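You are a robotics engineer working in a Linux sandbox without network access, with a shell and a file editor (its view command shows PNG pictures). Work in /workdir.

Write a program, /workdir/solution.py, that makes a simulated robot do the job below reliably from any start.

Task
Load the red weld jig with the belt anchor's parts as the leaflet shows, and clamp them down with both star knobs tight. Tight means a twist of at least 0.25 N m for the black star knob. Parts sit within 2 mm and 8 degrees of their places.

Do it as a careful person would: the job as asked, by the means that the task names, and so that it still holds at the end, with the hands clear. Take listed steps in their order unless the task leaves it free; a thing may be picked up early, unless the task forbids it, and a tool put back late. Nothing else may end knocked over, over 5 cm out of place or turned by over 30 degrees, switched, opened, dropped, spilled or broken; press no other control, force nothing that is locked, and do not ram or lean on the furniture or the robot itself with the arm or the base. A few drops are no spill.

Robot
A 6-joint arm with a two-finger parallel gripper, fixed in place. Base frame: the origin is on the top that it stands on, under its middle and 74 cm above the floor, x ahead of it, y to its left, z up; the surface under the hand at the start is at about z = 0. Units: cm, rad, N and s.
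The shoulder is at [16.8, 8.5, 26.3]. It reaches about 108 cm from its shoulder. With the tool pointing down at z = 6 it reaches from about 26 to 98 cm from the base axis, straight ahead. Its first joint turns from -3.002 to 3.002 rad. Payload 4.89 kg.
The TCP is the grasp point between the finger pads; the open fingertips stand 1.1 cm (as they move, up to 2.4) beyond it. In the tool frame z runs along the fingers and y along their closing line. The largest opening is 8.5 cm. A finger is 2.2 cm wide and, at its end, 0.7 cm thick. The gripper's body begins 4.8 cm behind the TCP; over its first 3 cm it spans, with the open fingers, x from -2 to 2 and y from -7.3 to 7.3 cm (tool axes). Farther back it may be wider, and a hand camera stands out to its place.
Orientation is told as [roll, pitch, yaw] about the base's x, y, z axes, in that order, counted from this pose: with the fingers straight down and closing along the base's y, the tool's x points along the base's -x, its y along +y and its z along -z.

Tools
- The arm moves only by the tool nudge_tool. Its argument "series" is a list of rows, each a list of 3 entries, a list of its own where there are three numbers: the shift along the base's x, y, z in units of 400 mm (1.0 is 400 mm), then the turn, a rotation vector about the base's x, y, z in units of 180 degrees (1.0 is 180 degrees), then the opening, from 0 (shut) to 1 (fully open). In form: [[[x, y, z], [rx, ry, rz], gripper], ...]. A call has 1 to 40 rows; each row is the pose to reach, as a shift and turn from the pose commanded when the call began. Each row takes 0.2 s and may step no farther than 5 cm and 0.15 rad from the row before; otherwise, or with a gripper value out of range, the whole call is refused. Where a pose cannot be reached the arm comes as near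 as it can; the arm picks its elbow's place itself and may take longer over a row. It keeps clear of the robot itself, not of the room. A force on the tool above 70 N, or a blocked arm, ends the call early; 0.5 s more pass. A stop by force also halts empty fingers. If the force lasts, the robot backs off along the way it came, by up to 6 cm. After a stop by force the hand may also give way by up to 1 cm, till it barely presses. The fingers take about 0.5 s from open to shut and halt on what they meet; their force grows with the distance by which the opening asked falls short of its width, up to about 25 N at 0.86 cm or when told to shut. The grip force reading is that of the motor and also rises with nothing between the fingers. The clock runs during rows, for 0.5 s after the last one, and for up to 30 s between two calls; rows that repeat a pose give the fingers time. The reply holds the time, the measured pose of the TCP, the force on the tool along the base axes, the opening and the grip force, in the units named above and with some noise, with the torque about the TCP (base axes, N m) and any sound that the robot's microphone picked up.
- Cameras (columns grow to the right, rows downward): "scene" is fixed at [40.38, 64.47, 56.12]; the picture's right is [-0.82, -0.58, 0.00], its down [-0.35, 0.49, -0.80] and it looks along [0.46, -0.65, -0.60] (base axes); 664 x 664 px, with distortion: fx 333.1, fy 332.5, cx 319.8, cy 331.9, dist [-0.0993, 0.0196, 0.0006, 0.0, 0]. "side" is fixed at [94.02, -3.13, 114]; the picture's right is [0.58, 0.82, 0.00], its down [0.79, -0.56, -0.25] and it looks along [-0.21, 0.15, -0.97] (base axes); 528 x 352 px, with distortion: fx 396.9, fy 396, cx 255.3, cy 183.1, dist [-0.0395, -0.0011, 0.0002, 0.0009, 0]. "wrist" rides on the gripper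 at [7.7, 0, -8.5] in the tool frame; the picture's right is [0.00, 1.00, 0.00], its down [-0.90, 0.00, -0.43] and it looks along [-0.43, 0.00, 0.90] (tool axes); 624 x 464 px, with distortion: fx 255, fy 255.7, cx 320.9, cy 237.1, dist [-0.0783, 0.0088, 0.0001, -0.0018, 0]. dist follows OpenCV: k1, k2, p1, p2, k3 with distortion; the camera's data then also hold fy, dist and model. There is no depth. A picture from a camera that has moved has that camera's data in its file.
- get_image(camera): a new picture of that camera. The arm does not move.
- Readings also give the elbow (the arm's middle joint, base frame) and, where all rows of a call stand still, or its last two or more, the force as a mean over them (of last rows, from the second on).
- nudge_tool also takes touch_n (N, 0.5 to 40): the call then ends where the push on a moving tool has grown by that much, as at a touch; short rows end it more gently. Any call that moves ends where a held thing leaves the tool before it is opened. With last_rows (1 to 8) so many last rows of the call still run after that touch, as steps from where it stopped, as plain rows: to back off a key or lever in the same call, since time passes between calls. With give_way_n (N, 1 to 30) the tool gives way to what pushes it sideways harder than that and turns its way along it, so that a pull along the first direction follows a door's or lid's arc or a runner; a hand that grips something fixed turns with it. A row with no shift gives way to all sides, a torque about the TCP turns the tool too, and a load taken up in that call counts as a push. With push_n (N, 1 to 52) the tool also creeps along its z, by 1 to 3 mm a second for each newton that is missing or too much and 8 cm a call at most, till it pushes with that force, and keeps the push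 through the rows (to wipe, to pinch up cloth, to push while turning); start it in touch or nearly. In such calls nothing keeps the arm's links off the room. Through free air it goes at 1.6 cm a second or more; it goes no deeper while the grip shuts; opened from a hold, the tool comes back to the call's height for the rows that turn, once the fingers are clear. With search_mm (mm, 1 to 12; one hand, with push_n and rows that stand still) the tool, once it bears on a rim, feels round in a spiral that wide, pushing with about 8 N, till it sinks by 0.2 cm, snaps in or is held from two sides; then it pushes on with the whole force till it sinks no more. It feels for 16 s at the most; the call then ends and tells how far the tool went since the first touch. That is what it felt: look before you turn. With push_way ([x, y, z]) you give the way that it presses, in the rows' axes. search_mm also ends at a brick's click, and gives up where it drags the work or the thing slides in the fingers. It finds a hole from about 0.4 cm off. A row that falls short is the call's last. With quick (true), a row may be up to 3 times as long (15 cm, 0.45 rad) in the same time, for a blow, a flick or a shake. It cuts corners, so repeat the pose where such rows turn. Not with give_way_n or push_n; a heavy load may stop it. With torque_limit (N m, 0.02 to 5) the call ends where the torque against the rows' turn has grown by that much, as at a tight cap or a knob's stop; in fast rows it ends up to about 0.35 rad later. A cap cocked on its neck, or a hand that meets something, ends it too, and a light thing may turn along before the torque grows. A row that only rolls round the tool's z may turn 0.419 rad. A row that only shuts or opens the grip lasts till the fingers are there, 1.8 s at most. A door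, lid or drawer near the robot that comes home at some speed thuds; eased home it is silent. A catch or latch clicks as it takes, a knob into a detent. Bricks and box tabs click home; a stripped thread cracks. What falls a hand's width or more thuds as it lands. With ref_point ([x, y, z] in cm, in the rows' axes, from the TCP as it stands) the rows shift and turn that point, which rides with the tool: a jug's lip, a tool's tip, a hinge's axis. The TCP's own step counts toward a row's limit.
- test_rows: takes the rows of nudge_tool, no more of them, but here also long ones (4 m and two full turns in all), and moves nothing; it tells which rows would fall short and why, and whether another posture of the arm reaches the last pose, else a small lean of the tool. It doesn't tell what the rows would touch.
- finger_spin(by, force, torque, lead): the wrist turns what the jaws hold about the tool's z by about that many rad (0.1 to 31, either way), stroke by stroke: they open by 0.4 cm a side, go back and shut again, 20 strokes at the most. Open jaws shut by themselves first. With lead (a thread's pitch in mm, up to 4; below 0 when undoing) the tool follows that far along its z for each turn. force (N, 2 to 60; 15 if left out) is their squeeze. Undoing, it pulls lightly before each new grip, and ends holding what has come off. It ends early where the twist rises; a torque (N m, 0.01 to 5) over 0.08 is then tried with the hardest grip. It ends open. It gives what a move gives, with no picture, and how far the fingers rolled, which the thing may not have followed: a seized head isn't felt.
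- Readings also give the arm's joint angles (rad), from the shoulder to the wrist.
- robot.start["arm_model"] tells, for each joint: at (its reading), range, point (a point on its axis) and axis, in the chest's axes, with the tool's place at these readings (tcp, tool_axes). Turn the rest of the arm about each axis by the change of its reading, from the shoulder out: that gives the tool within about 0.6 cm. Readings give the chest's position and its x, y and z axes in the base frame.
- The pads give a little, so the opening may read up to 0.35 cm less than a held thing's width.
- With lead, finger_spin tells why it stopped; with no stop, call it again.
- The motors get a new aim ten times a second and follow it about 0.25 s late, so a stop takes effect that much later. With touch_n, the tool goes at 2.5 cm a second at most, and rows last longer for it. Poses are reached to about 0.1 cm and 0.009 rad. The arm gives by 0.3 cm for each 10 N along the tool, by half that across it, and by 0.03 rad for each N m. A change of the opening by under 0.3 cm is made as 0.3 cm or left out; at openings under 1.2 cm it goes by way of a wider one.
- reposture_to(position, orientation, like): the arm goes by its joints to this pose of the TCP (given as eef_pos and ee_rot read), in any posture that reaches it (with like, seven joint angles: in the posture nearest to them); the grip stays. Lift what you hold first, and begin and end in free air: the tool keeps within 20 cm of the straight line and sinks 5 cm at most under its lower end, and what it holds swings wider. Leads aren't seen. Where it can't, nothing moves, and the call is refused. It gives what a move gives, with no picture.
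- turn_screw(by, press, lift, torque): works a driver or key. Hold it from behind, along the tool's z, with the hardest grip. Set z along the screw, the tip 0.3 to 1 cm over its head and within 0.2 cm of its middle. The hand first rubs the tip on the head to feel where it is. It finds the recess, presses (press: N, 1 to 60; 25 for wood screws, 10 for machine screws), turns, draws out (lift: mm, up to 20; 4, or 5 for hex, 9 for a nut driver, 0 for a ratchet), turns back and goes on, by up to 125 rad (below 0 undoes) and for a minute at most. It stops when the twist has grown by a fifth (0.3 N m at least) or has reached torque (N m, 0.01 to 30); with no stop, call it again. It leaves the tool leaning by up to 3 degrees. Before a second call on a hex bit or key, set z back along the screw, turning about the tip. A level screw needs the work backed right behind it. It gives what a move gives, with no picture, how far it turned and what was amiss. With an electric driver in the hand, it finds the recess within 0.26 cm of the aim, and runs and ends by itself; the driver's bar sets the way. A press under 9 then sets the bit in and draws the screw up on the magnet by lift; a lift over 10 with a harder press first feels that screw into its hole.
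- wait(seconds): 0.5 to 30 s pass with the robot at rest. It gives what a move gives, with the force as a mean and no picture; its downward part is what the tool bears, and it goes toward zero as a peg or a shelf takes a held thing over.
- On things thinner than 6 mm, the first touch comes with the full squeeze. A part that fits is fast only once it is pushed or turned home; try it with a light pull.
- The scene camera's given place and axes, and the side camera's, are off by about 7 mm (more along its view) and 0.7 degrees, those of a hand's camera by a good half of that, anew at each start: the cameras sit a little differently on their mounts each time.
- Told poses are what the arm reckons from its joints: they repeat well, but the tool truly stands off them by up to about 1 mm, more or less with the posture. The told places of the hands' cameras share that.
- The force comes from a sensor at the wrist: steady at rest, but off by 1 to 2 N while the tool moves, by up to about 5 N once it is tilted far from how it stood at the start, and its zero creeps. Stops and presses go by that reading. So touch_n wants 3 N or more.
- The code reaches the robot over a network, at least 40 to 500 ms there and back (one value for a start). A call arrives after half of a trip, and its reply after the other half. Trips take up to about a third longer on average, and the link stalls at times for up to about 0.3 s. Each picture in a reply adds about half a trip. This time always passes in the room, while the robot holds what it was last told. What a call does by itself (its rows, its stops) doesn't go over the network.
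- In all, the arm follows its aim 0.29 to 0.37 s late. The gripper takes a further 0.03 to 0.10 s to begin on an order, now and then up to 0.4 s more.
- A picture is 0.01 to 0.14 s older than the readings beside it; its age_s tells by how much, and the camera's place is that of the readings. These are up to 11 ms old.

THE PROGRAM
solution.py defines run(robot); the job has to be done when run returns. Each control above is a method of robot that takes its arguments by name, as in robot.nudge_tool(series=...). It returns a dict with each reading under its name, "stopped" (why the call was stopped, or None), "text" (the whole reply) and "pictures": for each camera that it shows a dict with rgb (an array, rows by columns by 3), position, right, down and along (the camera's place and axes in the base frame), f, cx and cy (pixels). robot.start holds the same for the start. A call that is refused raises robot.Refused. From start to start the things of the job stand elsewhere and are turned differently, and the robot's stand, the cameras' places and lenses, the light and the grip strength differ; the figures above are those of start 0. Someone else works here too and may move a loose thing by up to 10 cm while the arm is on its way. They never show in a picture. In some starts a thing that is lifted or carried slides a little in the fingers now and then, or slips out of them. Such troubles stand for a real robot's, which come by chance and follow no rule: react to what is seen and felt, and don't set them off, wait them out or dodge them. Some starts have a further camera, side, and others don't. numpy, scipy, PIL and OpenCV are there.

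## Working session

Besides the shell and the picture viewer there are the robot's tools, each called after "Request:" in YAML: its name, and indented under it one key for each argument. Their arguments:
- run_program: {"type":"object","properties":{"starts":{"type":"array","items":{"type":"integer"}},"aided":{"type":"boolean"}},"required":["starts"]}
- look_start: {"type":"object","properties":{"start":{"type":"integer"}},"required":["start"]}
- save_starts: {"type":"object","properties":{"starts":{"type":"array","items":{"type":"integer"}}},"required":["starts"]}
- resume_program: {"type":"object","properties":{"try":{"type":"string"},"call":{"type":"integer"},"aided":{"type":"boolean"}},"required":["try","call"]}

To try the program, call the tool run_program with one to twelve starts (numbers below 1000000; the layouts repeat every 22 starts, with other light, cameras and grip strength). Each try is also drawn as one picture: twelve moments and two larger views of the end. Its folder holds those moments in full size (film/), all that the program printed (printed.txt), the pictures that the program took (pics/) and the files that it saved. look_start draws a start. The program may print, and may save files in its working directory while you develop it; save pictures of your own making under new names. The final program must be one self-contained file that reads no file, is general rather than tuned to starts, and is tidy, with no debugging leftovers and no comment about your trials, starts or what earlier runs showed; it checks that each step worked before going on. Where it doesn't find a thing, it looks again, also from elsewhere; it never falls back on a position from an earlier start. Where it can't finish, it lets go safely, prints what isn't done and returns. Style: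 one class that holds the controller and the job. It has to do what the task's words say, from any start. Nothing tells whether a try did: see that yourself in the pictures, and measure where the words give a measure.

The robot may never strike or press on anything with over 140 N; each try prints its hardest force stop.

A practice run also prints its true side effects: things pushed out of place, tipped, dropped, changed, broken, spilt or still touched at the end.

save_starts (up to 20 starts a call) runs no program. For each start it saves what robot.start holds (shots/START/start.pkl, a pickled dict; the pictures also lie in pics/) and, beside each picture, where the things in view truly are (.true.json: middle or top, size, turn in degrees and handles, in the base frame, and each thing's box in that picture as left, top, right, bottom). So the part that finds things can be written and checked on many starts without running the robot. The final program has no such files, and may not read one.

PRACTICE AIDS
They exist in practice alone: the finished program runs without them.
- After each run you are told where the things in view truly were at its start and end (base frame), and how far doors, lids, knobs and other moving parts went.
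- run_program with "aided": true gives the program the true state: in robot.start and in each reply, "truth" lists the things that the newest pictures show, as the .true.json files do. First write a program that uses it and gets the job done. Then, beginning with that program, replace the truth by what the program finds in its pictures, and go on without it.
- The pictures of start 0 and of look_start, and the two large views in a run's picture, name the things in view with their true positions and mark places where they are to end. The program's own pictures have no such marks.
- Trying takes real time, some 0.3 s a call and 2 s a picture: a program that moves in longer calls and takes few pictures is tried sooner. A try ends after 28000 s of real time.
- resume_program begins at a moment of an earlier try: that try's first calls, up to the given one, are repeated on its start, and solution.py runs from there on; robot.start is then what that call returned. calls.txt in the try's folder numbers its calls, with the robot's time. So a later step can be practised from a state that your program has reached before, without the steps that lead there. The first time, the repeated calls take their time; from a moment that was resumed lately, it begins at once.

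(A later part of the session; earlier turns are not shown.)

Request:
run_program:
  starts: [102,103,104,105,106,109,111,112,113,114,120,132]

```text
start 102: the program ran to its end; ended at 1121 s after 356 calls; force stops 0; side effects: none; picture: runs/043_start102/film.png
truly, at the start (base frame, cm): long channel middle [64.5, 2.4, 1.4], turned -178.0 degrees; deep doubler middle [88.5, -25.7, 2.1], turned 163.0 degrees; shallow closing plate middle [25.9, -1.6, 0.8], turned -172.0 degrees; copper backing block middle [81.9, -13.5, 0.7], turned 134.0 degrees; black bulkhead middle [92.2, -15.7, 2.0], turned 86.0 degrees; gold angle bracket middle [102.5, -33.3, 2.0], turned 118.0 degrees; crush tube middle [101.5, -0.7, 2.0], turned -52.0 degrees; square weld nut middle [78.5, -21.2, 0.5], turned -142.0 degrees; square weld nut middle [73.6, -27.0, 0.5], turned 154.0 degrees; yellow strap clamp middle [97.1, -6.3, 0.7], turned -66.0 degrees; copper backing block middle [35.3, -13.1, 0.7], turned -143.0 degrees; black bulkhead middle [38.0, -24.0, 2.0], turned 23.0 degrees; gold angle bracket middle [36.7, -33.5, 2.0], turned 102.0 degrees; crush tube middle [58.5, -3.3, 2.0], turned 5.0 degrees; square weld nut middle [26.7, -10.5, 0.5], turned -58.0 degrees; square weld nut middle [26.2, -16.0, 0.5], turned -61.0 degrees
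truly, at the end (base frame, cm): long channel middle [60.0, -14.5, 4.5], turned -180.0 degrees; deep doubler middle [60.0, -14.4, 5.4], turned 0.0 degrees; shallow closing plate middle [60.0, -14.5, 8.3], turned 0.0 degrees; copper backing block middle [69.4, -14.5, 2.3], turned -1.0 degrees; black bulkhead middle [67.6, -14.5, 5.3], turned 90.0 degrees; gold angle bracket middle [53.0, -19.6, 5.0], turned 0.0 degrees; crush tube middle [57.4, -14.5, 5.6], turned -113.0 degrees; square weld nut middle [71.2, -14.5, 3.8], turned 90.0 degrees; square weld nut middle [48.8, -14.5, 3.8], turned 0.0 degrees; yellow strap clamp middle [69.5, -9.1, 6.5], turned -180.0 degrees; copper backing block middle [50.6, -14.5, 2.3], turned 0.0 degrees; black bulkhead middle [52.4, -14.5, 5.3], turned -90.0 degrees; gold angle bracket middle [67.0, -19.6, 5.0], turned 0.0 degrees; crush tube middle [62.6, -14.5, 5.6], turned -158.0 degrees; square weld nut middle [53.1, -19.9, 3.7], turned -89.0 degrees; square weld nut middle [67.0, -19.9, 3.7], turned -90.0 degrees

start 103: the program ran to its end; ended at 1381 s after 463 calls; force stops 0; side effects: none; picture: runs/043_start103/film.png
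truly, at the start (base frame, cm): long channel middle [60.6, -42.4, 1.4], turned 0.0 degrees; deep doubler middle [35.0, 0.3, 2.1], turned -108.0 degrees; shallow closing plate middle [96.0, -11.6, 0.8], turned -136.0 degrees; copper backing block middle [30.1, -31.2, 0.7], turned 166.0 degrees; black bulkhead middle [39.5, -42.2, 2.0], turned -63.0 degrees; gold angle bracket middle [32.1, -18.6, 2.0], turned -72.0 degrees; crush tube middle [41.8, -28.2, 2.0], turned 70.0 degrees; square weld nut middle [23.3, -34.6, 0.5], turned -19.0 degrees; square weld nut middle [43.0, -16.4, 0.5], turned 133.0 degrees; yellow strap clamp middle [59.4, -48.4, 0.7], turned -89.0 degrees; copper backing block middle [91.5, -32.9, 0.7], turned -136.0 degrees; black bulkhead middle [92.0, -24.5, 2.0], turned -4.0 degrees; gold angle bracket middle [103.5, -28.0, 2.0], turned 23.0 degrees; crush tube middle [100.4, -20.7, 2.0], turned 42.0 degrees; square weld nut middle [67.2, -15.4, 0.5], turned -149.0 degrees; square weld nut middle [95.2, -42.1, 0.5], turned 92.0 degrees
truly, at the end (base frame, cm): long channel middle [60.0, -25.5, 4.5], turned 0.0 degrees; deep doubler middle [60.0, -25.5, 5.5], turned -180.0 degrees; shallow closing plate middle [60.0, -25.6, 8.3], turned -180.0 degrees; copper backing block middle [50.6, -25.5, 2.3], turned -180.0 degrees; black bulkhead middle [52.4, -25.6, 5.3], turned -90.0 degrees; gold angle bracket middle [53.0, -20.5, 5.0], turned -180.0 degrees; crush tube middle [57.4, -25.5, 5.6], turned 23.0 degrees; square weld nut middle [53.0, -20.1, 3.7], turned -90.0 degrees; square weld nut middle [48.8, -25.5, 3.8], turned 89.0 degrees; yellow strap clamp middle [50.6, -31.0, 6.5], turned 0.0 degrees; copper backing block middle [69.4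, -25.5, 2.3], turned 0.0 degrees; black bulkhead middle [67.6, -25.6, 5.3], turned 90.0 degrees; gold angle bracket middle [67.0, -20.5, 5.0], turned -180.0 degrees; crush tube middle [62.6, -25.5, 5.6], turned -45.0 degrees; square weld nut middle [67.1, -20.1, 3.7], turned 0.0 degrees; square weld nut middle [71.2, -25.5, 3.8], turned -180.0 degrees

start 104: the program ran to its end; ended at 1380 s after 456 calls; force stops 0; side effects: none; picture: runs/043_start104/film.png
truly, at the start (base frame, cm): long channel middle [69.4, 3.6, 1.4], turned 35.0 degrees; deep doubler middle [22.1, -7.2, 2.1], turned -55.0 degrees; shallow closing plate middle [66.2, 40.8, 0.8], turned 37.0 degrees; copper backing block middle [43.5, 0.0, 0.7], turned 104.0 degrees; black bulkhead middle [52.4, -5.7, 2.0], turned -74.0 degrees; gold angle bracket middle [18.7, 13.8, 2.0], turned -121.0 degrees; crush tube middle [44.9, 21.6, 2.0], turned -122.0 degrees; square weld nut middle [57.5, -14.6, 0.5], turned -50.0 degrees; square weld nut middle [46.1, -22.8, 0.5], turned 85.0 degrees; yellow strap clamp middle [47.8, -16.3, 0.7], turned -121.0 degrees; copper backing block middle [77.0, 35.3, 0.7], turned 53.0 degrees; black bulkhead middle [84.4, 15.2, 2.0], turned 118.0 degrees; gold angle bracket middle [73.8, 48.2, 2.0], turned -146.0 degrees; crush tube middle [85.9, 24.5, 2.0], turned 116.0 degrees; square weld nut middle [91.2, 23.8, 0.5], turned 148.0 degrees; square weld nut middle [92.5, 44.2, 0.5], turned -88.0 degrees
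truly, at the end (base frame, cm): long channel middle [60.5, 17.2, 4.5], turned 45.0 degrees; deep doubler middle [60.5, 17.2, 5.5], turned -135.0 degrees; shallow closing plate middle [60.5, 17.3, 8.4], turned 45.0 degrees; copper backing block middle [53.8, 10.7, 2.3], turned -135.0 degrees; black bulkhead middle [55.2, 11.8, 5.4], turned -45.0 degrees; gold angle bracket middle [61.8, 25.7, 5.0], turned -135.0 degrees; crush tube middle [58.6, 15.4, 5.6], turned -68.0 degrees; square weld nut middle [52.5, 9.4, 3.8], turned -45.0 degrees; square weld nut middle [51.7, 16.2, 3.7], turned 135.0 degrees; yellow strap clamp middle [57.6, 6.9, 6.5], turned 45.0 degrees; copper backing block middle [67.1, 23.9, 2.3], turned -135.0 degrees; black bulkhead middle [65.9, 22.6, 5.4], turned 135.0 degrees; gold angle bracket middle [52.0, 15.9, 5.0], turned -135.0 degrees; crush tube middle [62.3, 19.1, 5.6], turned 158.0 degrees; square weld nut middle [68.4, 25.2, 3.8], turned 135.0 degrees; square weld nut middle [61.6, 26.1, 3.7], turned 135.0 degrees

start 105: the program ran to its end; ended at 1178 s after 385 calls; force stops 0; side effects: none; picture: runs/043_start105/film.png
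truly, at the start (base frame, cm): long channel middle [72.3, -12.6, 1.4], turned 136.0 degrees; deep doubler middle [73.8, -49.1, 2.1], turned 124.0 degrees; shallow closing plate middle [36.6, -15.1, 0.8], turned 112.0 degrees; copper backing block middle [77.6, -35.8, 0.7], turned -24.0 degrees; black bulkhead middle [93.2, -34.2, 2.0], turned 73.0 degrees; gold angle bracket middle [101.1, -38.9, 2.0], turned -175.0 degrees; crush tube middle [82.4, -40.7, 2.0], turned -73.0 degrees; square weld nut middle [78.3, -9.9, 0.5], turned -82.0 degrees; square weld nut middle [78.5, -57.2, 0.5], turned -69.0 degrees; yellow strap clamp middle [87.4, -47.0, 0.7], turned -140.0 degrees; copper backing block middle [20.7, -20.0, 0.7], turned 121.0 degrees; black bulkhead middle [36.0, 7.1, 2.0], turned -96.0 degrees; gold angle bracket middle [34.2, -1.5, 2.0], turned 5.0 degrees; crush tube middle [56.7, -3.3, 2.0], turned -53.0 degrees; square weld nut middle [59.8, 3.5, 0.5], turned -44.0 degrees; square weld nut middle [44.9, -11.3, 0.5], turned -17.0 degrees
truly, at the end (base frame, cm): long channel middle [60.4, -24.4, 4.5], turned -45.0 degrees; deep doubler middle [60.4, -24.4, 5.4], turned -45.0 degrees; shallow closing plate middle [60.5, -24.3, 8.3], turned -45.0 degrees; copper backing block middle [67.1, -31.0, 2.3], turned -45.0 degrees; black bulkhead middle [55.1, -19.0, 5.3], turned -135.0 degrees; gold angle bracket middle [51.9, -23.0, 5.0], turned -45.0 degrees; crush tube middle [58.6, -22.6, 5.6], turned 67.0 degrees; square weld nut middle [68.4, -32.3, 3.8], turned 45.0 degrees; square weld nut middle [61.6, -33.2, 3.7], turned -135.0 degrees; yellow strap clamp middle [71.0, -27.2, 6.5], turned 135.0 degrees; copper backing block middle [53.8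, -17.8, 2.3], turned 135.0 degrees; black bulkhead middle [65.9, -29.7, 5.3], turned 45.0 degrees; gold angle bracket middle [61.8, -32.9, 5.0], turned -45.0 degrees; crush tube middle [62.3, -26.2, 5.6], turned 84.0 degrees; square weld nut middle [51.7, -23.3, 3.7], turned 45.0 degrees; square weld nut middle [52.5, -16.5, 3.8], turned 45.0 degrees

start 106: the program ran to its end; ended at 1200 s after 378 calls; force stops 0; side effects: none; picture: runs/043_start106/film.png
truly, at the start (base frame, cm): long channel middle [50.3, -32.6, 1.4], turned -9.0 degrees; deep doubler middle [25.8, -20.7, 2.1], turned 20.0 degrees; shallow closing plate middle [95.6, 0.1, 0.8], turned -161.0 degrees; copper backing block middle [31.9, -35.8, 0.7], turned 5.0 degrees; black bulkhead middle [29.6, -28.9, 2.0], turned -85.0 degrees; gold angle bracket middle [28.9, -7.0, 2.0], turned 50.0 degrees; crush tube middle [56.9, -5.1, 2.0], turned -143.0 degrees; square weld nut middle [36.2, -4.6, 0.5], turned -66.0 degrees; square weld nut middle [42.0, 0.8, 0.5], turned 3.0 degrees; yellow strap clamp middle [17.0, -6.7, 0.7], turned -88.0 degrees; copper backing block middle [85.3, -22.5, 0.7], turned 127.0 degrees; black bulkhead middle [80.2, -9.0, 2.0], turned 135.0 degrees; gold angle bracket middle [103.5, -18.2, 2.0], turned 59.0 degrees; crush tube middle [98.6, -29.0, 2.0], turned 70.0 degrees; square weld nut middle [100.5, -8.2, 0.5], turned -24.0 degrees; square weld nut middle [66.7, -1.2, 0.5], turned 168.0 degrees
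truly, at the end (base frame, cm): long channel middle [60.0, -15.5, 4.5], turned 180.0 degrees; deep doubler middle [60.0, -15.6, 5.5], turned -180.0 degrees; shallow closing plate middle [60.0, -15.5, 8.4], turned -180.0 degrees; copper backing block middle [50.6, -15.5, 2.3], turned -180.0 degrees; black bulkhead middle [52.4, -15.5, 5.3], turned -90.0 degrees; gold angle bracket middle [53.0, -10.5, 5.0], turned 180.0 degrees; crush tube middle [57.4, -15.5, 5.6], turned -158.0 degrees; square weld nut middle [53.0, -10.1, 3.7], turned -90.0 degrees; square weld nut middle [48.8, -15.5, 3.8], turned -180.0 degrees; yellow strap clamp middle [69.4, -20.9, 6.5], turned 0.0 degrees; copper backing block middle [69.4, -15.5, 2.3], turned 0.0 degrees; black bulkhead middle [67.6, -15.5, 5.3], turned 90.0 degrees; gold angle bracket middle [67.0, -10.5, 5.0], turned -180.0 degrees; crush tube middle [62.6, -15.5, 5.6], turned 20.0 degrees; square weld nut middle [67.0, -10.1, 3.7], turned 90.0 degrees; square weld nut middle [71.2, -15.5, 3.8], turned -179.0 degrees

start 109: the program ran to its end; ended at 1216 s after 397 calls; force stops 0; side effects: none; picture: runs/043_start109/film.png
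truly, at the start (base frame, cm): long channel middle [45.5, -53.1, 1.4], turned 95.0 degrees; deep doubler middle [19.7, -73.5, 2.1], turned -64.0 degrees; shallow closing plate middle [21.1, -31.5, 0.8], turned 76.0 degrees; copper backing block middle [46.5, -94.0, 0.7], turned -126.0 degrees; black bulkhead middle [23.7, -88.2, 2.0], turned 7.0 degrees; gold angle bracket middle [27.1, -95.6, 2.0], turned 155.0 degrees; crush tube middle [43.0, -76.0, 2.0], turned -40.0 degrees; square weld nut middle [52.9, -60.8, 0.5], turned -154.0 degrees; square weld nut middle [16.5, -88.3, 0.5], turned -79.0 degrees; yellow strap clamp middle [50.7, -72.7, 0.7], turned 30.0 degrees; copper backing block middle [36.2, -35.8, 0.7], turned -146.0 degrees; black bulkhead middle [43.8, -14.6, 2.0], turned -87.0 degrees; gold angle bracket middle [30.8, -10.9, 2.0], turned -80.0 degrees; crush tube middle [14.9, -23.2, 2.0], turned -59.0 degrees; square weld nut middle [10.1, -22.7, 0.5], turned 59.0 degrees; square weld nut middle [41.2, -22.1, 0.5], turned -31.0 degrees
truly, at the end (base frame, cm): long channel middle [30.5, -54.9, 4.5], turned -90.0 degrees; deep doubler middle [30.6, -55.0, 5.4], turned 90.0 degrees; shallow closing plate middle [30.5, -55.0, 8.3], turned -90.0 degrees; copper backing block middle [30.5, -45.5, 2.3], turned -90.0 degrees; black bulkhead middle [30.5, -62.5, 5.3], turned 0.0 degrees; gold angle bracket middle [25.4, -48.0, 5.0], turned -90.0 degrees; crush tube middle [30.6, -57.6, 5.6], turned 56.0 degrees; square weld nut middle [30.6, -66.2, 3.8], turned -90.0 degrees; square weld nut middle [25.1, -61.9, 3.7], turned 90.0 degrees; yellow strap clamp middle [36.0, -64.3, 6.5], turned 90.0 degrees; copper backing block middle [30.5,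 -64.4, 2.3], turned 90.0 degrees; black bulkhead middle [30.6, -47.4, 5.3], turned 180.0 degrees; gold angle bracket middle [25.5, -62.0, 5.0], turned -90.0 degrees; crush tube middle [30.6, -52.4, 5.6], turned -157.0 degrees; square weld nut middle [25.1, -47.9, 3.7], turned 0.0 degrees; square weld nut middle [30.5, -43.7, 3.8], turned 0.0 degrees

start 111: the program ran to its end; ended at 1245 s after 394 calls; force stops 0; side effects: none; picture: runs/043_start111/film.png
truly, at the start (base frame, cm): long channel middle [63.4, 1.5, 1.4], turned 40.0 degrees; deep doubler middle [21.4, 7.0, 2.1], turned -25.0 degrees; shallow closing plate middle [62.9, 45.1, 0.7], turned -97.0 degrees; copper backing block middle [31.0, 12.4, 0.7], turned -119.0 degrees; black bulkhead middle [50.0, -12.3, 2.0], turned -117.0 degrees; gold angle bracket middle [31.1, -3.2, 2.0], turned -13.0 degrees; crush tube middle [19.0, -4.6, 2.0], turned -116.0 degrees; square weld nut middle [33.1, -12.6, 0.5], turned 132.0 degrees; square weld nut middle [45.5, -23.0, 0.5], turned -168.0 degrees; yellow strap clamp middle [22.7, -19.6, 0.7], turned -176.0 degrees; copper backing block middle [69.2, 36.5, 0.7], turned 57.0 degrees; black bulkhead middle [43.1, 24.9, 2.0], turned 44.0 degrees; gold angle bracket middle [79.8, 36.4, 2.0], turned 168.0 degrees; crush tube middle [78.0, 22.8, 2.0], turned -153.0 degrees; square weld nut middle [71.0, 23.4, 0.5], turned -104.0 degrees; square weld nut middle [49.7, 35.2, 0.5], turned -108.0 degrees
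truly, at the end (base frame, cm): long channel middle [49.8, 13.7, 4.5], turned 45.0 degrees; deep doubler middle [49.9, 13.7, 5.4], turned -135.0 degrees; shallow closing plate middle [49.9, 13.7, 8.3], turned 45.0 degrees; copper backing block middle [43.2, 7.1, 2.3], turned -135.0 degrees; black bulkhead middle [55.3, 19.1, 5.3], turned 135.0 degrees; gold angle bracket middle [41.3, 12.4, 5.0], turned -135.0 degrees; crush tube middle [51.7, 15.6, 5.6], turned -113.0 degrees; square weld nut middle [42.0, 5.9, 3.8], turned 135.0 degrees; square weld nut middle [51.0, 22.6, 3.7], turned -135.0 degrees; yellow strap clamp middle [60.3, 16.5, 6.5], turned 45.0 degrees; copper backing block middle [56.4, 20.4, 2.3], turned 45.0 degrees; black bulkhead middle [44.5, 8.4, 5.3], turned -45.0 degrees; gold angle bracket middle [51.2, 22.3, 5.0], turned -135.0 degrees; crush tube middle [48.0, 11.9, 5.6], turned -111.0 degrees; square weld nut middle [57.8, 21.6, 3.8], turned -45.0 degrees; square weld nut middle [41.2, 12.6, 3.7], turned 45.0 degrees

start 112: the program ran to its end; ended at 1419 s after 439 calls; force stops 0; side effects: none; picture: runs/043_start112/film.png
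truly, at the start (base frame, cm): long channel middle [76.1, -17.6, 1.4], turned 132.0 degrees; deep doubler middle [76.3, -48.8, 2.1], turned -105.0 degrees; shallow closing plate middle [26.0, -13.8, 0.8], turned -82.0 degrees; copper backing block middle [96.3, -38.3, 0.7], turned -111.0 degrees; black bulkhead middle [82.1, -62.7, 2.0], turned -28.0 degrees; gold angle bracket middle [99.6, -47.3, 2.0], turned 30.0 degrees; crush tube middle [57.9, -40.0, 2.0], turned 1.0 degrees; square weld nut middle [86.9, -52.7, 0.5], turned 145.0 degrees; square weld nut middle [67.1, -46.9, 0.5], turned -139.0 degrees; yellow strap clamp middle [85.2, -37.0, 0.7], turned -8.0 degrees; copper backing block middle [51.6, -0.5, 0.7], turned -143.0 degrees; black bulkhead middle [41.4, -16.8, 2.0], turned -113.0 degrees; gold angle bracket middle [33.9, -2.3, 2.0], turned -77.0 degrees; crush tube middle [40.6, -6.8, 2.0], turned -8.0 degrees; square weld nut middle [54.5, -36.5, 0.5], turned -150.0 degrees; square weld nut middle [44.9, -10.2, 0.5], turned 52.0 degrees
truly, at the end (base frame, cm): long channel middle [60.5, -24.3, 4.5], turned -45.0 degrees; deep doubler middle [60.5, -24.3, 5.5], turned 135.0 degrees; shallow closing plate middle [60.5, -24.3, 8.4], turned 135.0 degrees; copper backing block middle [53.8, -17.7, 2.3], turned 136.0 degrees; black bulkhead middle [55.1, -19.0, 5.3], turned -135.0 degrees; gold angle bracket middle [51.9, -23.0, 5.0], turned -45.0 degrees; crush tube middle [62.3, -26.2, 5.6], turned -136.0 degrees; square weld nut middle [51.7, -23.3, 3.7], turned -136.0 degrees; square weld nut middle [61.5, -33.2, 3.7], turned -135.0 degrees; yellow strap clamp middle [70.9, -27.1, 6.5], turned 135.0 degrees; copper backing block middle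 [67.1, -31.1, 2.3], turned -45.0 degrees; black bulkhead middle [65.9, -29.7, 5.3], turned 44.0 degrees; gold angle bracket middle [61.8, -32.9, 5.0], turned -45.0 degrees; crush tube middle [58.6, -22.6, 5.6], turned 131.0 degrees; square weld nut middle [68.4, -32.3, 3.8], turned -134.0 degrees; square weld nut middle [52.6, -16.5, 3.8], turned 135.0 degrees

start 113: the program ran to its end; ended at 1261 s after 385 calls; force stops 0; side effects: none; picture: runs/043_start113/film.png
truly, at the start (base frame, cm): long channel middle [77.4, 14.4, 1.4], turned -133.0 degrees; deep doubler middle [47.6, -2.9, 2.1], turned -18.0 degrees; shallow closing plate middle [70.8, 39.9, 0.7], turned 147.0 degrees; copper backing block middle [40.1, 8.1, 0.7], turned -86.0 degrees; black bulkhead middle [45.3, 19.6, 2.0], turned -155.0 degrees; gold angle bracket middle [29.1, 8.7, 2.0], turned -64.0 degrees; crush tube middle [55.0, 31.4, 2.0], turned -161.0 degrees; square weld nut middle [36.1, -4.2, 0.4], turned 62.0 degrees; square weld nut middle [46.4, 12.6, 0.4], turned -33.0 degrees; yellow strap clamp middle [57.2, -11.9, 0.7], turned -141.0 degrees; copper backing block middle [84.2, 40.8, 0.7], turned 133.0 degrees; black bulkhead middle [96.0, 32.5, 2.0], turned -17.0 degrees; gold angle bracket middle [93.5, 42.3, 2.0], turned -60.0 degrees; crush tube middle [82.2, 7.7, 2.0], turned 69.0 degrees; square weld nut middle [102.3, 42.1, 0.4], turned 55.0 degrees; square weld nut middle [59.8, 34.7, 0.4], turned 55.0 degrees
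truly, at the end (base frame, cm): long channel middle [64.1, 20.8, 4.4], turned 45.0 degrees; deep doubler middle [64.1, 20.8, 5.4], turned 45.0 degrees; shallow closing plate middle [64.1, 20.8, 8.3], turned -135.0 degrees; copper backing block middle [57.4, 14.1, 2.3], turned 45.0 degrees; black bulkhead middle [58.7, 15.4, 5.3], turned -45.0 degrees; gold angle bracket middle [55.5, 19.4, 5.0], turned -135.0 degrees; crush tube middle [62.2, 19.0, 5.5], turned -112.0 degrees; square weld nut middle [55.2, 19.7, 3.7], turned 45.0 degrees; square weld nut middle [56.0, 12.9, 3.8], turned -135.0 degrees; yellow strap clamp middle [61.2, 10.3, 6.5], turned 45.0 degrees; copper backing block middle [70.7, 27.5, 2.3], turned 44.0 degrees; black bulkhead middle [69.5, 26.1, 5.3], turned 135.0 degrees; gold angle bracket middle [65.5, 29.3, 5.0], turned -135.0 degrees; crush tube middle [65.9, 22.7, 5.5], turned 114.0 degrees; square weld nut middle [65.1, 29.6, 3.7], turned 45.0 degrees; square weld nut middle [71.9, 28.7, 3.8], turned 45.0 degrees

start 114: the program ran to its end; ended at 1436 s after 452 calls; force stops 0; side effects: none; picture: runs/043_start114/film.png
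truly, at the start (base frame, cm): long channel middle [74.1, -16.4, 1.4], turned 138.0 degrees; deep doubler middle [99.7, -45.7, 2.1], turned 94.0 degrees; shallow closing plate middle [24.5, -21.6, 0.8], turned 38.0 degrees; copper backing block middle [93.1, -33.0, 0.7], turned 31.0 degrees; black bulkhead middle [72.6, -47.1, 2.0], turned -120.0 degrees; gold angle bracket middle [79.8, -54.8, 2.0], turned -49.0 degrees; crush tube middle [77.3, -9.7, 2.0], turned -5.0 degrees; square weld nut middle [68.6, -43.5, 0.5], turned -98.0 degrees; square weld nut middle [73.4, -59.7, 0.5], turned -141.0 degrees; yellow strap clamp middle [80.8, -38.3, 0.7], turned -116.0 degrees; copper backing block middle [54.7, 8.1, 0.7], turned -47.0 degrees; black bulkhead middle [44.8, -3.0, 2.0], turned 148.0 degrees; gold angle bracket middle [39.3, -10.4, 2.0], turned -141.0 degrees; crush tube middle [36.4, 11.0, 2.0], turned 150.0 degrees; square weld nut middle [29.4, -4.7, 0.5], turned 25.0 degrees; square weld nut middle [42.6, -16.6, 0.5], turned -88.0 degrees
truly, at the end (base frame, cm): long channel middle [60.4, -24.4, 4.5], turned -45.0 degrees; deep doubler middle [60.5, -24.4, 5.4], turned 135.0 degrees; shallow closing plate middle [60.5, -24.4, 8.3], turned -45.0 degrees; copper backing block middle [67.1, -31.1, 2.3], turned 135.0 degrees; black bulkhead middle [65.8, -29.7, 5.3], turned 45.0 degrees; gold angle bracket middle [51.9, -23.0, 5.0], turned -45.0 degrees; crush tube middle [62.3, -26.2, 5.6], turned 128.0 degrees; square weld nut middle [68.4, -32.3, 3.8], turned -45.0 degrees; square weld nut middle [51.7, -23.2, 3.7], turned -45.0 degrees; yellow strap clamp middle [70.9, -27.1, 6.5], turned 135.0 degrees; copper backing block middle [53.8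, -17.8, 2.3], turned -45.0 degrees; black bulkhead middle [55.1, -19.0, 5.3], turned -135.0 degrees; gold angle bracket middle [61.8, -32.9, 5.0], turned -45.0 degrees; crush tube middle [58.6, -22.5, 5.6], turned -68.0 degrees; square weld nut middle [61.6, -33.1, 3.7], turned 135.0 degrees; square weld nut middle [52.5, -16.5, 3.8], turned 45.0 degrees

start 120: the program ran to its end; ended at 1356 s after 435 calls; force stops 0; side effects: none; picture: runs/043_start120/film.png
truly, at the start (base frame, cm): long channel middle [74.8, 8.2, 1.4], turned 41.0 degrees; deep doubler middle [42.6, 8.6, 2.1], turned -33.0 degrees; shallow closing plate middle [71.6, 42.0, 0.8], turned 26.0 degrees; copper backing block middle [50.9, -11.8, 0.7], turned 52.0 degrees; black bulkhead middle [59.8, -4.5, 2.0], turned 48.0 degrees; gold angle bracket middle [24.0, -9.0, 2.0], turned 176.0 degrees; crush tube middle [40.1, 2.4, 2.0], turned 132.0 degrees; square weld nut middle [53.5, -3.3, 0.5], turned -42.0 degrees; square weld nut middle [41.4, -1.7, 0.5], turned 23.0 degrees; yellow strap clamp middle [48.7, -20.0, 0.7], turned -132.0 degrees; copper backing block middle [78.0, 64.8, 0.7], turned 83.0 degrees; black bulkhead middle [85.4, 35.9, 2.0], turned -56.0 degrees; gold angle bracket middle [84.3, 47.1, 2.0], turned -111.0 degrees; crush tube middle [51.1, 27.9, 2.0], turned -74.0 degrees; square weld nut middle [76.2, 33.2, 0.5], turned -180.0 degrees; square weld nut middle [62.1, 56.0, 0.5], turned -27.0 degrees
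truly, at the end (base frame, cm): long channel middle [60.4, 17.3, 4.5], turned 45.0 degrees; deep doubler middle [60.5, 17.2, 5.5], turned -135.0 degrees; shallow closing plate middle [60.4, 17.2, 8.3], turned 45.0 degrees; copper backing block middle [53.7, 10.6, 2.3], turned -135.0 degrees; black bulkhead middle [55.1, 11.9, 5.3], turned -45.0 degrees; gold angle bracket middle [61.8, 25.8, 5.0], turned -135.0 degrees; crush tube middle [62.3, 19.2, 5.6], turned 177.0 degrees; square weld nut middle [52.5, 9.4, 3.8], turned 45.0 degrees; square weld nut middle [51.6, 16.2, 3.7], turned 45.0 degrees; yellow strap clamp middle [57.6, 6.8, 6.5], turned 45.0 degrees; copper backing block middle [67.0, 23.9, 2.3], turned -135.0 degrees; black bulkhead middle [65.8, 22.6, 5.3], turned 135.0 degrees; gold angle bracket middle [51.9, 15.9, 5.0], turned -135.0 degrees; crush tube middle [58.6, 15.5, 5.6], turned -23.0 degrees; square weld nut middle [68.4, 25.2, 3.8], turned -135.0 degrees; square weld nut middle [61.6, 26.1, 3.7], turned 45.0 degrees

start 132: the program ran to its end; ended at 1495 s after 457 calls; force stops 0; side effects: none; picture: runs/043_start132/film.png
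truly, at the start (base frame, cm): long channel middle [76.2, 7.5, 1.4], turned 43.0 degrees; deep doubler middle [40.2, 10.7, 2.1], turned 37.0 degrees; shallow closing plate middle [75.5, 55.6, 0.7], turned 85.0 degrees; copper backing block middle [48.4, 8.1, 0.7], turned 38.0 degrees; black bulkhead middle [47.6, -18.3, 2.0], turned -25.0 degrees; gold angle bracket middle [52.1, 0.6, 2.0], turned -57.0 degrees; crush tube middle [37.5, -7.0, 2.0], turned 176.0 degrees; square weld nut middle [25.3, 11.4, 0.4], turned -98.0 degrees; square weld nut middle [50.7, 22.2, 0.4], turned 168.0 degrees; yellow strap clamp middle [56.0, -9.4, 0.7], turned -40.0 degrees; copper backing block middle [80.7, 30.3, 0.7], turned -59.0 degrees; black bulkhead middle [94.0, 31.2, 2.0], turned -18.0 degrees; gold angle bracket middle [87.9, 58.2, 2.0], turned -150.0 degrees; crush tube middle [85.3, 23.2, 2.0], turned 111.0 degrees; square weld nut middle [88.2, 19.5, 0.4], turned 166.0 degrees; square weld nut middle [91.5, 25.4, 0.4], turned 71.0 degrees
truly, at the end (base frame, cm): long channel middle [64.1, 20.8, 4.4], turned 45.0 degrees; deep doubler middle [64.1, 20.8, 5.4], turned 45.0 degrees; shallow closing plate middle [64.1, 20.8, 8.3], turned 45.0 degrees; copper backing block middle [57.4, 14.2, 2.3], turned -135.0 degrees; black bulkhead middle [58.7, 15.5, 5.3], turned -46.0 degrees; gold angle bracket middle [55.6, 19.5, 5.0], turned -135.0 degrees; square weld nut middle [65.2, 29.7, 3.7], turned -45.0 degrees; square weld nut middle [55.3, 19.8, 3.7], turned -135.0 degrees; yellow strap clamp middle [61.2, 10.5, 6.5], turned 45.0 degrees; copper backing block middle [70.7, 27.6, 2.3], turned -135.0 degrees; black bulkhead middle [69.5, 26.2, 5.3], turned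 135.0 degrees; gold angle bracket middle [65.4, 29.3, 5.0], turned -135.0 degrees; crush tube middle [62.2, 19.1, 5.6], turned 157.0 degrees; square weld nut middle [56.1, 13.0, 3.8], turned -135.0 degrees; square weld nut middle [71.9, 28.8, 3.8], turned 45.0 degrees; yellow strap clamp middle [74.5, 23.7, 6.5], turned 45.0 degrees
```

```bash
cd /workdir/dev; python3 sm.py '043_*' | grep -v "lower True calls [2-4] \|spin \| park$\|seat knob\|slipped from\|does not go in" | cut -c1-170 | head -170
```

```text
== 043_start102 [356 t1121 r1476] END
  23  | find 19 -> 19 min 0.56
  106 5 doubler | SLIP doubler in jig [-26.04 -7.3 12.66]
  108 5 doubler | ! nudge_tool eef_pos: [85.85, -7.38, 20.47] ft_force: [-1.6, 0.6, -1.5] ft_torque: [-0.22, -0.06, 0.12] finger_gap: 0.0 finger_force: 33.3 out of reach,
  108 5 doubler | ! SHORT by [-0.21 -0.09 -1.18] F [-1.6, 0.6, -1.5] he shoulder); short by 1.2 cm and 0.0 rad) joints allow a turn about the tool's z of: [5.236, -0.873]
  117 5 doubler | find ['doubler'] -> [('doubler', [84.3, -9.4], 0.64)]
  254 14 plate | SLIP plate in jig [28.77 15.96 11.53]
  264 14 plate | find ['plate'] -> [('plate', [33.7, -28.3], 0.54)]
  min {'seen': 0.55, 'hold': 0.57, 'seat': 0.71}
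== 043_start103 [463 t1381 r1884] END
  23  | find 19 -> 19 min 0.54
  25 0 block | seen block ('0.25', ([0. , 0.06]), (-0.4))
  25 0 block | seen block ('0.00', ([0., 0.]), (0.0))
  25 0 block | seen block ('0.25', ([-0.05, -0.19]), (-0.4))
  60 2 channel | hold channel sup 0.72 d [ 0.06 -0.07 0.59] [-0. -0.1 0. ] gap 5.6
  102 5 doubler | SLIP doubler in jig [-27.43 18.47 10.63]
  113 5 doubler | find ['doubler'] -> [('doubler', [33.8, -3.4], 0.6)]
  124 5 doubler | SLIP doubler in jig [-26.3 2.62 12.84]
  134 5 doubler | find ['doubler'] -> [('doubler', [31.4, -22.6], 0.65)]
  182 7 bulkhead | lower True calls 7 left 0.12 aside [-0.09 0.18]
  262 13 nut | SLIP nut in jig [ 6.94 10.63 11.49]
  272 13 nut | find ['nut'] -> [('nut', [67.2, -15.4], 0.74)]
  298 14 plate | SLIP plate in jig [-26.86 -5.63 13.53]
  308 14 plate | find ['plate'] -> [('plate', [28.3, -32.2], 0.55)]
  348 16 strap | SETBACK Setback('the fingers did not close on the strap')
  352 16 strap | find ['strap', 'knob'] -> [('strap', [84.5, -27.4], 0.81), ('knob', [79.5, -35.0], 0.75)]
  372 16 strap | lower False calls 10 left 2.54 aside [0.21 0.02]
  415 17 knob | lower True calls 6 left 0.74 aside [-0.37 0.13]
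  439 18 knob | find ['knob'] -> [('knob', [28.1, -33.7], 0.73)]
  min {'seen': 0.0, 'hold': 0.59, 'seat': 0.72}
== 043_start104 [456 t1379 r1821] END
  23  | find 19 -> 19 min 0.41
  34 0 block | SLIP block in jig [-11.56 -0.14 7.25]
  103 4 bracket | find ['bracket'] -> [('bracket', [40.3, 3.6], 0.66)]
  128 5 doubler | SLIP doubler in jig [-50.44 -6.75 12.03]
  138 5 doubler | find ['doubler'] -> [('doubler', [33.0, -22.6], 0.55)]
  245 12 nut | SLIP nut in jig [-23.7 -7.12 12.53]
  255 12 nut | find ['nut'] -> [('nut', [47.2, -11.2], 0.62)]
  271 13 nut | SETBACK Setback('things round the nut have moved')
  279 13 nut | SLIP nut in jig [25.23 -0.72 11.34]
  289 13 nut | find ['nut'] -> [('nut', [89.3, 36.4], 0.59)]
  314 14 plate | SLIP plate in jig [26.15 8.03 12.61]
  324 14 plate | find ['plate'] -> [('plate', [71.9, 41.8], 0.49)]
  358 15 strap | lower False calls 10 left 2.58 aside [ 0.3 -0.09]
  369 15 strap | lower True calls 7 left 0.18 aside [-0.15 0.01]
  428 18 knob | find ['knob'] -> [('knob', [45.0, -9.4], 0.67)]
  min {'seen': 0.45, 'hold': 0.57, 'seat': 0.63}
== 043_start105 [385 t1178 r1533] END
  23  | find 19 -> 19 min 0.44
  53 1 block | find ['block'] -> [('block', [43.5, 1.2], 0.67)]
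  121 5 doubler | SLIP doubler in jig [-22.41 8.77 13.48]
  131 5 doubler | find ['doubler'] -> [('doubler', [68.2, -49.7], 0.46)]
  161 7 bulkhead | SETBACK Setback('things round the bulkhead have moved')
  177 7 bulkhead | find ['bulkhead'] -> [('bulkhead', [73.1, -45.6], 0.53)]
  205 8 tube | seat tube [ 0.05 -0.01 0.02] yaw -0.1 sup 0.57
  284 14 plate | ! nudge_tool eef_pos: [40.85, -5.76, 13.43] ft_force: [1.2, -1.4, 3.0] mean force: [1.26, -1.54, 2.68] ft_torque: [0.18, -0.15, -0.15] finger_gap: 8.52 f
  286 14 plate | SLIP plate in jig [26.99 0.71 13.42]
  297 14 plate | find ['plate'] -> [('plate', [39.9, -5.5], 0.53)]
  min {'seen': 0.45, 'hold': 0.52, 'seat': 0.57}
== 043_start106 [378 t1200 r1571] END
  23  | find 19 -> 19 min 0.57
  88 4 bracket | hold bracket sup 0.92 d [-0.48 0.16 0.22] [-0. 7.5 -0.3] gap 0.25
  106 5 doubler | SLIP doubler in jig [-27.48 -6.34 13.92]
  116 5 doubler | find ['doubler'] -> [('doubler', [34.3, -16.7], 0.65)]
  256 14 plate | SLIP plate in jig [24.69 12.68 11.77]
  266 14 plate | find ['plate'] -> [('plate', [85.7, -3.7], 0.58)]
  354 18 knob | find ['knob'] -> [('knob', [82.1, -1.3], 0.77)]
  min {'seen': 0.59, 'hold': 0.57, 'seat': 0.69}
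== 043_start109 [397 t1216 r1530] END
  23  | find 19 -> 19 min 0.50
  39 1 block | SETBACK Setback('things round the block have moved')
  59 2 channel | SETBACK Setback('the fingers did not close on the channel')
  63 2 channel | find ['channel', 'nut'] -> [('channel', [46.3, -50.1], 0.63), ('nut', [52.7, -60.7], 0.42)]
  107 4 bracket | find ['bracket'] -> [('bracket', [30.6, -32.6], 0.67)]
  130 5 doubler | ! nudge_tool eef_pos: [25.37, -76.98, 13.72] ft_force: [0.6, 0.2, -0.9] mean force: [0.6, 0.37, -1.28] ft_torque: [0.04, 0.09, 0.01] finger_gap: 8.51 fi
  132 5 doubler | SLIP doubler in jig [-22.14 4.99 13.71]
  142 5 doubler | find ['doubler'] -> [('doubler', [23.5, -80.3], 0.61)]
  270 13 nut | find ['nut'] -> [('nut', [35.7, -33.0], 0.73)]
  295 14 plate | SLIP plate in jig [43.89 -9.82 10.76]
  305 14 plate | find ['plate'] -> [('plate', [38.6, -11.1], 0.54)]
  min {'seen': 0.58, 'hold': 0.57, 'seat': 0.73}
== 043_start111 [394 t1244 r1631] END
  23  | find 19 -> 19 min 0.51
  104 5 doubler | SLIP doubler in jig [41.74 -1.51 13.52]
  114 5 doubler | find ['doubler'] -> [('doubler', [80.2, 40.2], 0.63, 'DOWN', [-0.0, 1.0, -0.0])]
  130 5 doubler | find ['doubler'] -> [('doubler', [74.2, 38.3], 0.59, 'DOWN', [1.0, -0.0, -0.0])]
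  146 5 doubler | find ['doubler'] -> [('doubler', [78.1, 41.9], 0.68)]
  284 14 plate | ! nudge_tool eef_pos: [64.0, 44.96, 13.23] ft_force: [-0.4, 1.1, -1.4] mean force: [-0.18, 0.64, -1.58] ft_torque: [-0.03, -0.25, -0.16] finger_gap: 8.52
  286 14 plate | SLIP plate in jig [32.17 12.13 13.24]
  296 14 plate | find ['plate'] -> [('plate', [65.1, 46.1], 0.61)]
  344 16 strap | lower True calls 10 left -0.01 aside [0.2 0.07]
  min {'seen': 0.58, 'hold': 0.59, 'seat': 0.67}
== 043_start112 [439 t1418 r1817] END
  23  | find 19 -> 19 min 0.49
  96 4 bracket | find ['bracket'] -> [('bracket', [47.9, -0.3], 0.65)]
  119 5 doubler | ! nudge_tool eef_pos: [50.88, -0.24, 15.24] ft_force: [-1.7, 0.5, -0.6] mean force: [-1.67, 0.36, -0.8] ft_torque: [-0.09, -0.04, 0.11] finger_gap: 8.51
  121 5 doubler | SLIP doubler in jig [ 23.69 -10.43 15.23]
  131 5 doubler | find ['doubler'] -> [('doubler', [44.3, -0.8], 0.58, 'DOWN', [-0.0, 1.0, -0.0])]
  140 5 doubler | SETBACK Setback('the fingers did not close on the doubler')
  144 5 doubler | find ['doubler', 'tube', 'nut', 'knob'] -> [('tube', [40.4, -6.7], 0.71), ('nut', [44.7, -10.1], 0.69), ('knob', [39.9, 7.8], 0.71), ('doubler', [52.6, 
  160 5 doubler | find ['doubler', 'tube'] -> [('doubler', [49.4, -1.2], 0.48, 'DOWN', [1.0, -0.0, -0.0])]
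  164 5 doubler | find ['tube'] -> [('tube', [40.4, -6.8], 0.71)]
  166 5 doubler | seen doubler ('0.41', ([0.06, 0.02]), (0.3))
  180 5 doubler | find ['doubler'] -> [('doubler', [47.7, 0.2], 0.59)]
  226 7 bulkhead | find ['bulkhead'] -> [('bulkhead', [47.6, -0.5], 0.55)]
  336 14 plate | SLIP plate in jig [27.2 -1.82 11.23]
  347 14 plate | find ['plate'] -> [('plate', [39.5, -6.3], 0.5)]
  min {'seen': 0.41, 'hold': 0.53, 'seat': 0.71}
== 043_start113 [385 t1261 r1592] END
  23  | find 19 -> 19 min 0.50
  95 4 bracket | find ['bracket'] -> [('bracket', [41.3, -13.5], 0.75)]
  120 5 doubler | SLIP doubler in jig [-30.06 -5.06 13.09]
  130 5 doubler | find ['doubler'] -> [('doubler', [47.8, 0.8], 0.61)]
  261 13 nut | find ['nut'] -> [('nut', [52.5, -1.8], 0.77)]
  287 14 plate | SLIP plate in jig [-28.41 -2.25 13.26]
  297 14 plate | find ['plate'] -> [('plate', [43.6, 6.2], 0.59)]
  min {'seen': 0.57, 'hold': 0.59, 'seat': 0.7}
== 043_start114 [452 t1436 r1794] END
  23  | find 19 -> 19 min 0.37
  34 0 block | SLIP block in jig [-11.58 0.11 11.27]
  54 1 block | hold block sup 0.90 d [-0.01 0.05 0.34] [ 0. 3.1 -0. ] gap 4.4
  105 4 bracket | find ['bracket'] -> [('bracket', [53.2, 4.7], 0.63)]
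  126 5 doubler | SLIP doubler in jig [-37.11 -14.52 9.76]
  137 5 doubler | find ['doubler'] -> [('doubler', [99.9, -45.3], 0.62)]
  149 5 doubler | SLIP doubler in jig [ 22.7 -13.64 14.28]
  159 5 doubler | find ['doubler'] -> [('doubler', [51.3, 5.4], 0.6)]
  276 12 nut | find ['nut'] -> [('nut', [46.0, -4.7], 0.75)]
  285 12 nut | hold nut sup 0.84 d [0.01 0.09 0.36] [-0. -2.9 -0.1] gap 1.88
  308 13 nut | find ['nut'] -> [('nut', [46.2, -4.4], 0.69)]
  333 14 plate | SLIP plate in jig [24.13 -1.37 12.25]
  344 14 plate | find ['plate'] -> [('plate', [42.2, -5.5], 0.54)]
  428 18 knob | find ['knob'] -> [('knob', [77.1, -41.5], 0.73)]
  min {'seen': 0.5, 'hold': 0.57, 'seat': 0.71}
== 043_start120 [435 t1356 r1808] END
  23  | find 19 -> 19 min 0.43
  56 1 block | find ['nut'] -> [('nut', [44.9, -9.6], 0.76)]
  68 1 block | SETBACK Setback('the leaflet stood in the way')
  119 4 bracket | hold bracket sup 0.92 d [-0.27 -0.03 0.41] [ 0. -1.9 0.3] gap 0.25
  136 5 doubler | ! nudge_tool eef_pos: [32.55, -24.16, 13.03] ft_force: [-0.6, 2.0, 1.2] mean force: [-0.8, 1.96, 0.6] ft_torque: [-0.35, -0.01, -0.09] finger_gap: 8.53 
  138 5 doubler | SLIP doubler in jig [-49.04 -9.54 13.03]
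  148 5 doubler | find ['doubler'] -> [('doubler', [33.5, -20.9], 0.61)]
  288 14 plate | SLIP plate in jig [26.28 4.33 10.61]
  298 14 plate | find ['plate'] -> [('plate', [78.4, 40.1], 0.61)]
  359 17 knob | find ['knob'] -> [('knob', [46.4, -2.5], 0.75)]
  368 17 knob | hold knob sup 0.73 d [-0.17 -0.01 1.03] [ 0. -7.9 0.1] gap 3.71
  399 18 knob | find ['knob'] -> [('knob', [69.0, 42.7], 0.73)]
  min {'seen': 0.55, 'hold': 0.67, 'seat': 0.71}
== 043_start132 [457 t1495 r1856] END
  23  | find 19 -> 19 min 0.59
  53 1 block | find ['block'] -> [('block', [84.0, 32.2], 0.85)]
  58 1 block | SETBACK Setback('the fingers did not close on the block')
  62 1 block | find 6 -> 6 min 0.69
  116 4 bracket | SETBACK Setback('the leaflet stood in the way')
  141 5 doubler | SLIP doubler in jig [-25.41 3.03 12.67]
  151 5 doubler | find ['doubler'] -> [('doubler', [40.9, 5.0], 0.67)]
  175 6 bulkhead | hold bulkhead sup 0.81 d [-0.24 0.04 0.81] [-0. 3.8 -0.4] gap 0.24
  184 6 bulkhead | lower True calls 6 left -0.01 aside [0.03 0.18]
  276 12 nut | find ['nut'] -> [('nut', [45.7, 5.3], 0.78)]
  315 14 plate | SLIP plate in jig [26.17 14.24 11.71]
  325 14 plate | find ['plate'] -> [('plate', [74.4, 50.8], 0.65)]
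  360 16 strap | SLIP strap in jig [20.72 4.29 11.65]
  370 16 strap | find ['strap'] -> [('strap', [76.0, 35.8], 0.89)]
  422 18 knob | find ['knob'] -> [('knob', [73.9, 44.9], 0.75)]
  min {'seen': 0.55, 'hold': 0.56, 'seat': 0.7}
```

```bash
cd /workdir; ls; ls dev dev/src; cat dev/build.sh; wc -l dev/src/*.py
```

```text
__pycache__
dev
pics
runs
shots
solution.py
start0
v
dev:
a.txt
b.txt
ba.py
base.py
build.sh
cases.pkl
col.py
collect.py
crop.py
d7.py
det.py
det2.py
det3.py
draw.py
ds.py
e1.txt
e2.txt
fake.py
fall.py
fish.py
fitdims.py
fitjig.py
fitknob.py
fitparts.py
he7.npy
he7b.npy
known.pkl
leaf.py
leaf2.py
leaf3.py
mont.py
mos.py
o1.txt
o2.txt
plan0.py
plan1.py
plan2.py
probe_drop.py
probe_tail.py
recal.py
res.py
rp.py
slab.py
sm.py
src
src_ctx10
src_ctx3
src_ctx4
src_ctx5
src_ctx6
src_ctx8
src_ctx9
stats.py
synth
t1.py
t10.py
t11.py
t12.py
t13.py
t14.py
t15.py
t16.py
t17.py
t18.py
t19.py
t2.py
t20.py
t21.py
t22.py
t23.py
t24.py
t25.py
t26.py
t27.py
t28.py
t29.py
t3.py
t30.py
t31.py
t32.py
t4.py
t40.py
t41.py
t42.py
t43.py
t44.py
t45.py
t46.py
t47.py
t48.py
t49.py
t5.py
t50.py
t51.py
t52.py
t53.py
t54.py
t55.py
t56.py
t57.py
t58.py
t59.py
t6.py
t60.py
t61.py
t62.py
t63.py
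t64.py
t65.py
t66.py
t67.py
t68.py
t69.py
t7.py
t70.py
t71.py
t72.py
t73.py
t8.py
t9.py
top1.py
util.py
w32.pkl
worlds

dev/src:
00_head.py
10_geometry.py
20_models.py
30_arm.py
40_vision.py
45_detect.py
47_fallen.py
50_plan.py
60_job.py
90_debug.py
#!/bin/bash
# build.sh [resume pickle]
cd /workdir/dev
(for f in src/[0-6]*.py; do cat $f; echo; echo; done; echo "RESUME = '$1'"; cat src/90_debug.py) > ../solution.py
python3 -m py_compile ../solution.py
    13 dev/src/00_head.py
   151 dev/src/10_geometry.py
   182 dev/src/20_models.py
    89 dev/src/30_arm.py
   204 dev/src/40_vision.py
   271 dev/src/45_detect.py
   101 dev/src/47_fallen.py
   419 dev/src/50_plan.py
   564 dev/src/60_job.py
   124 dev/src/90_debug.py
  2118 total
```

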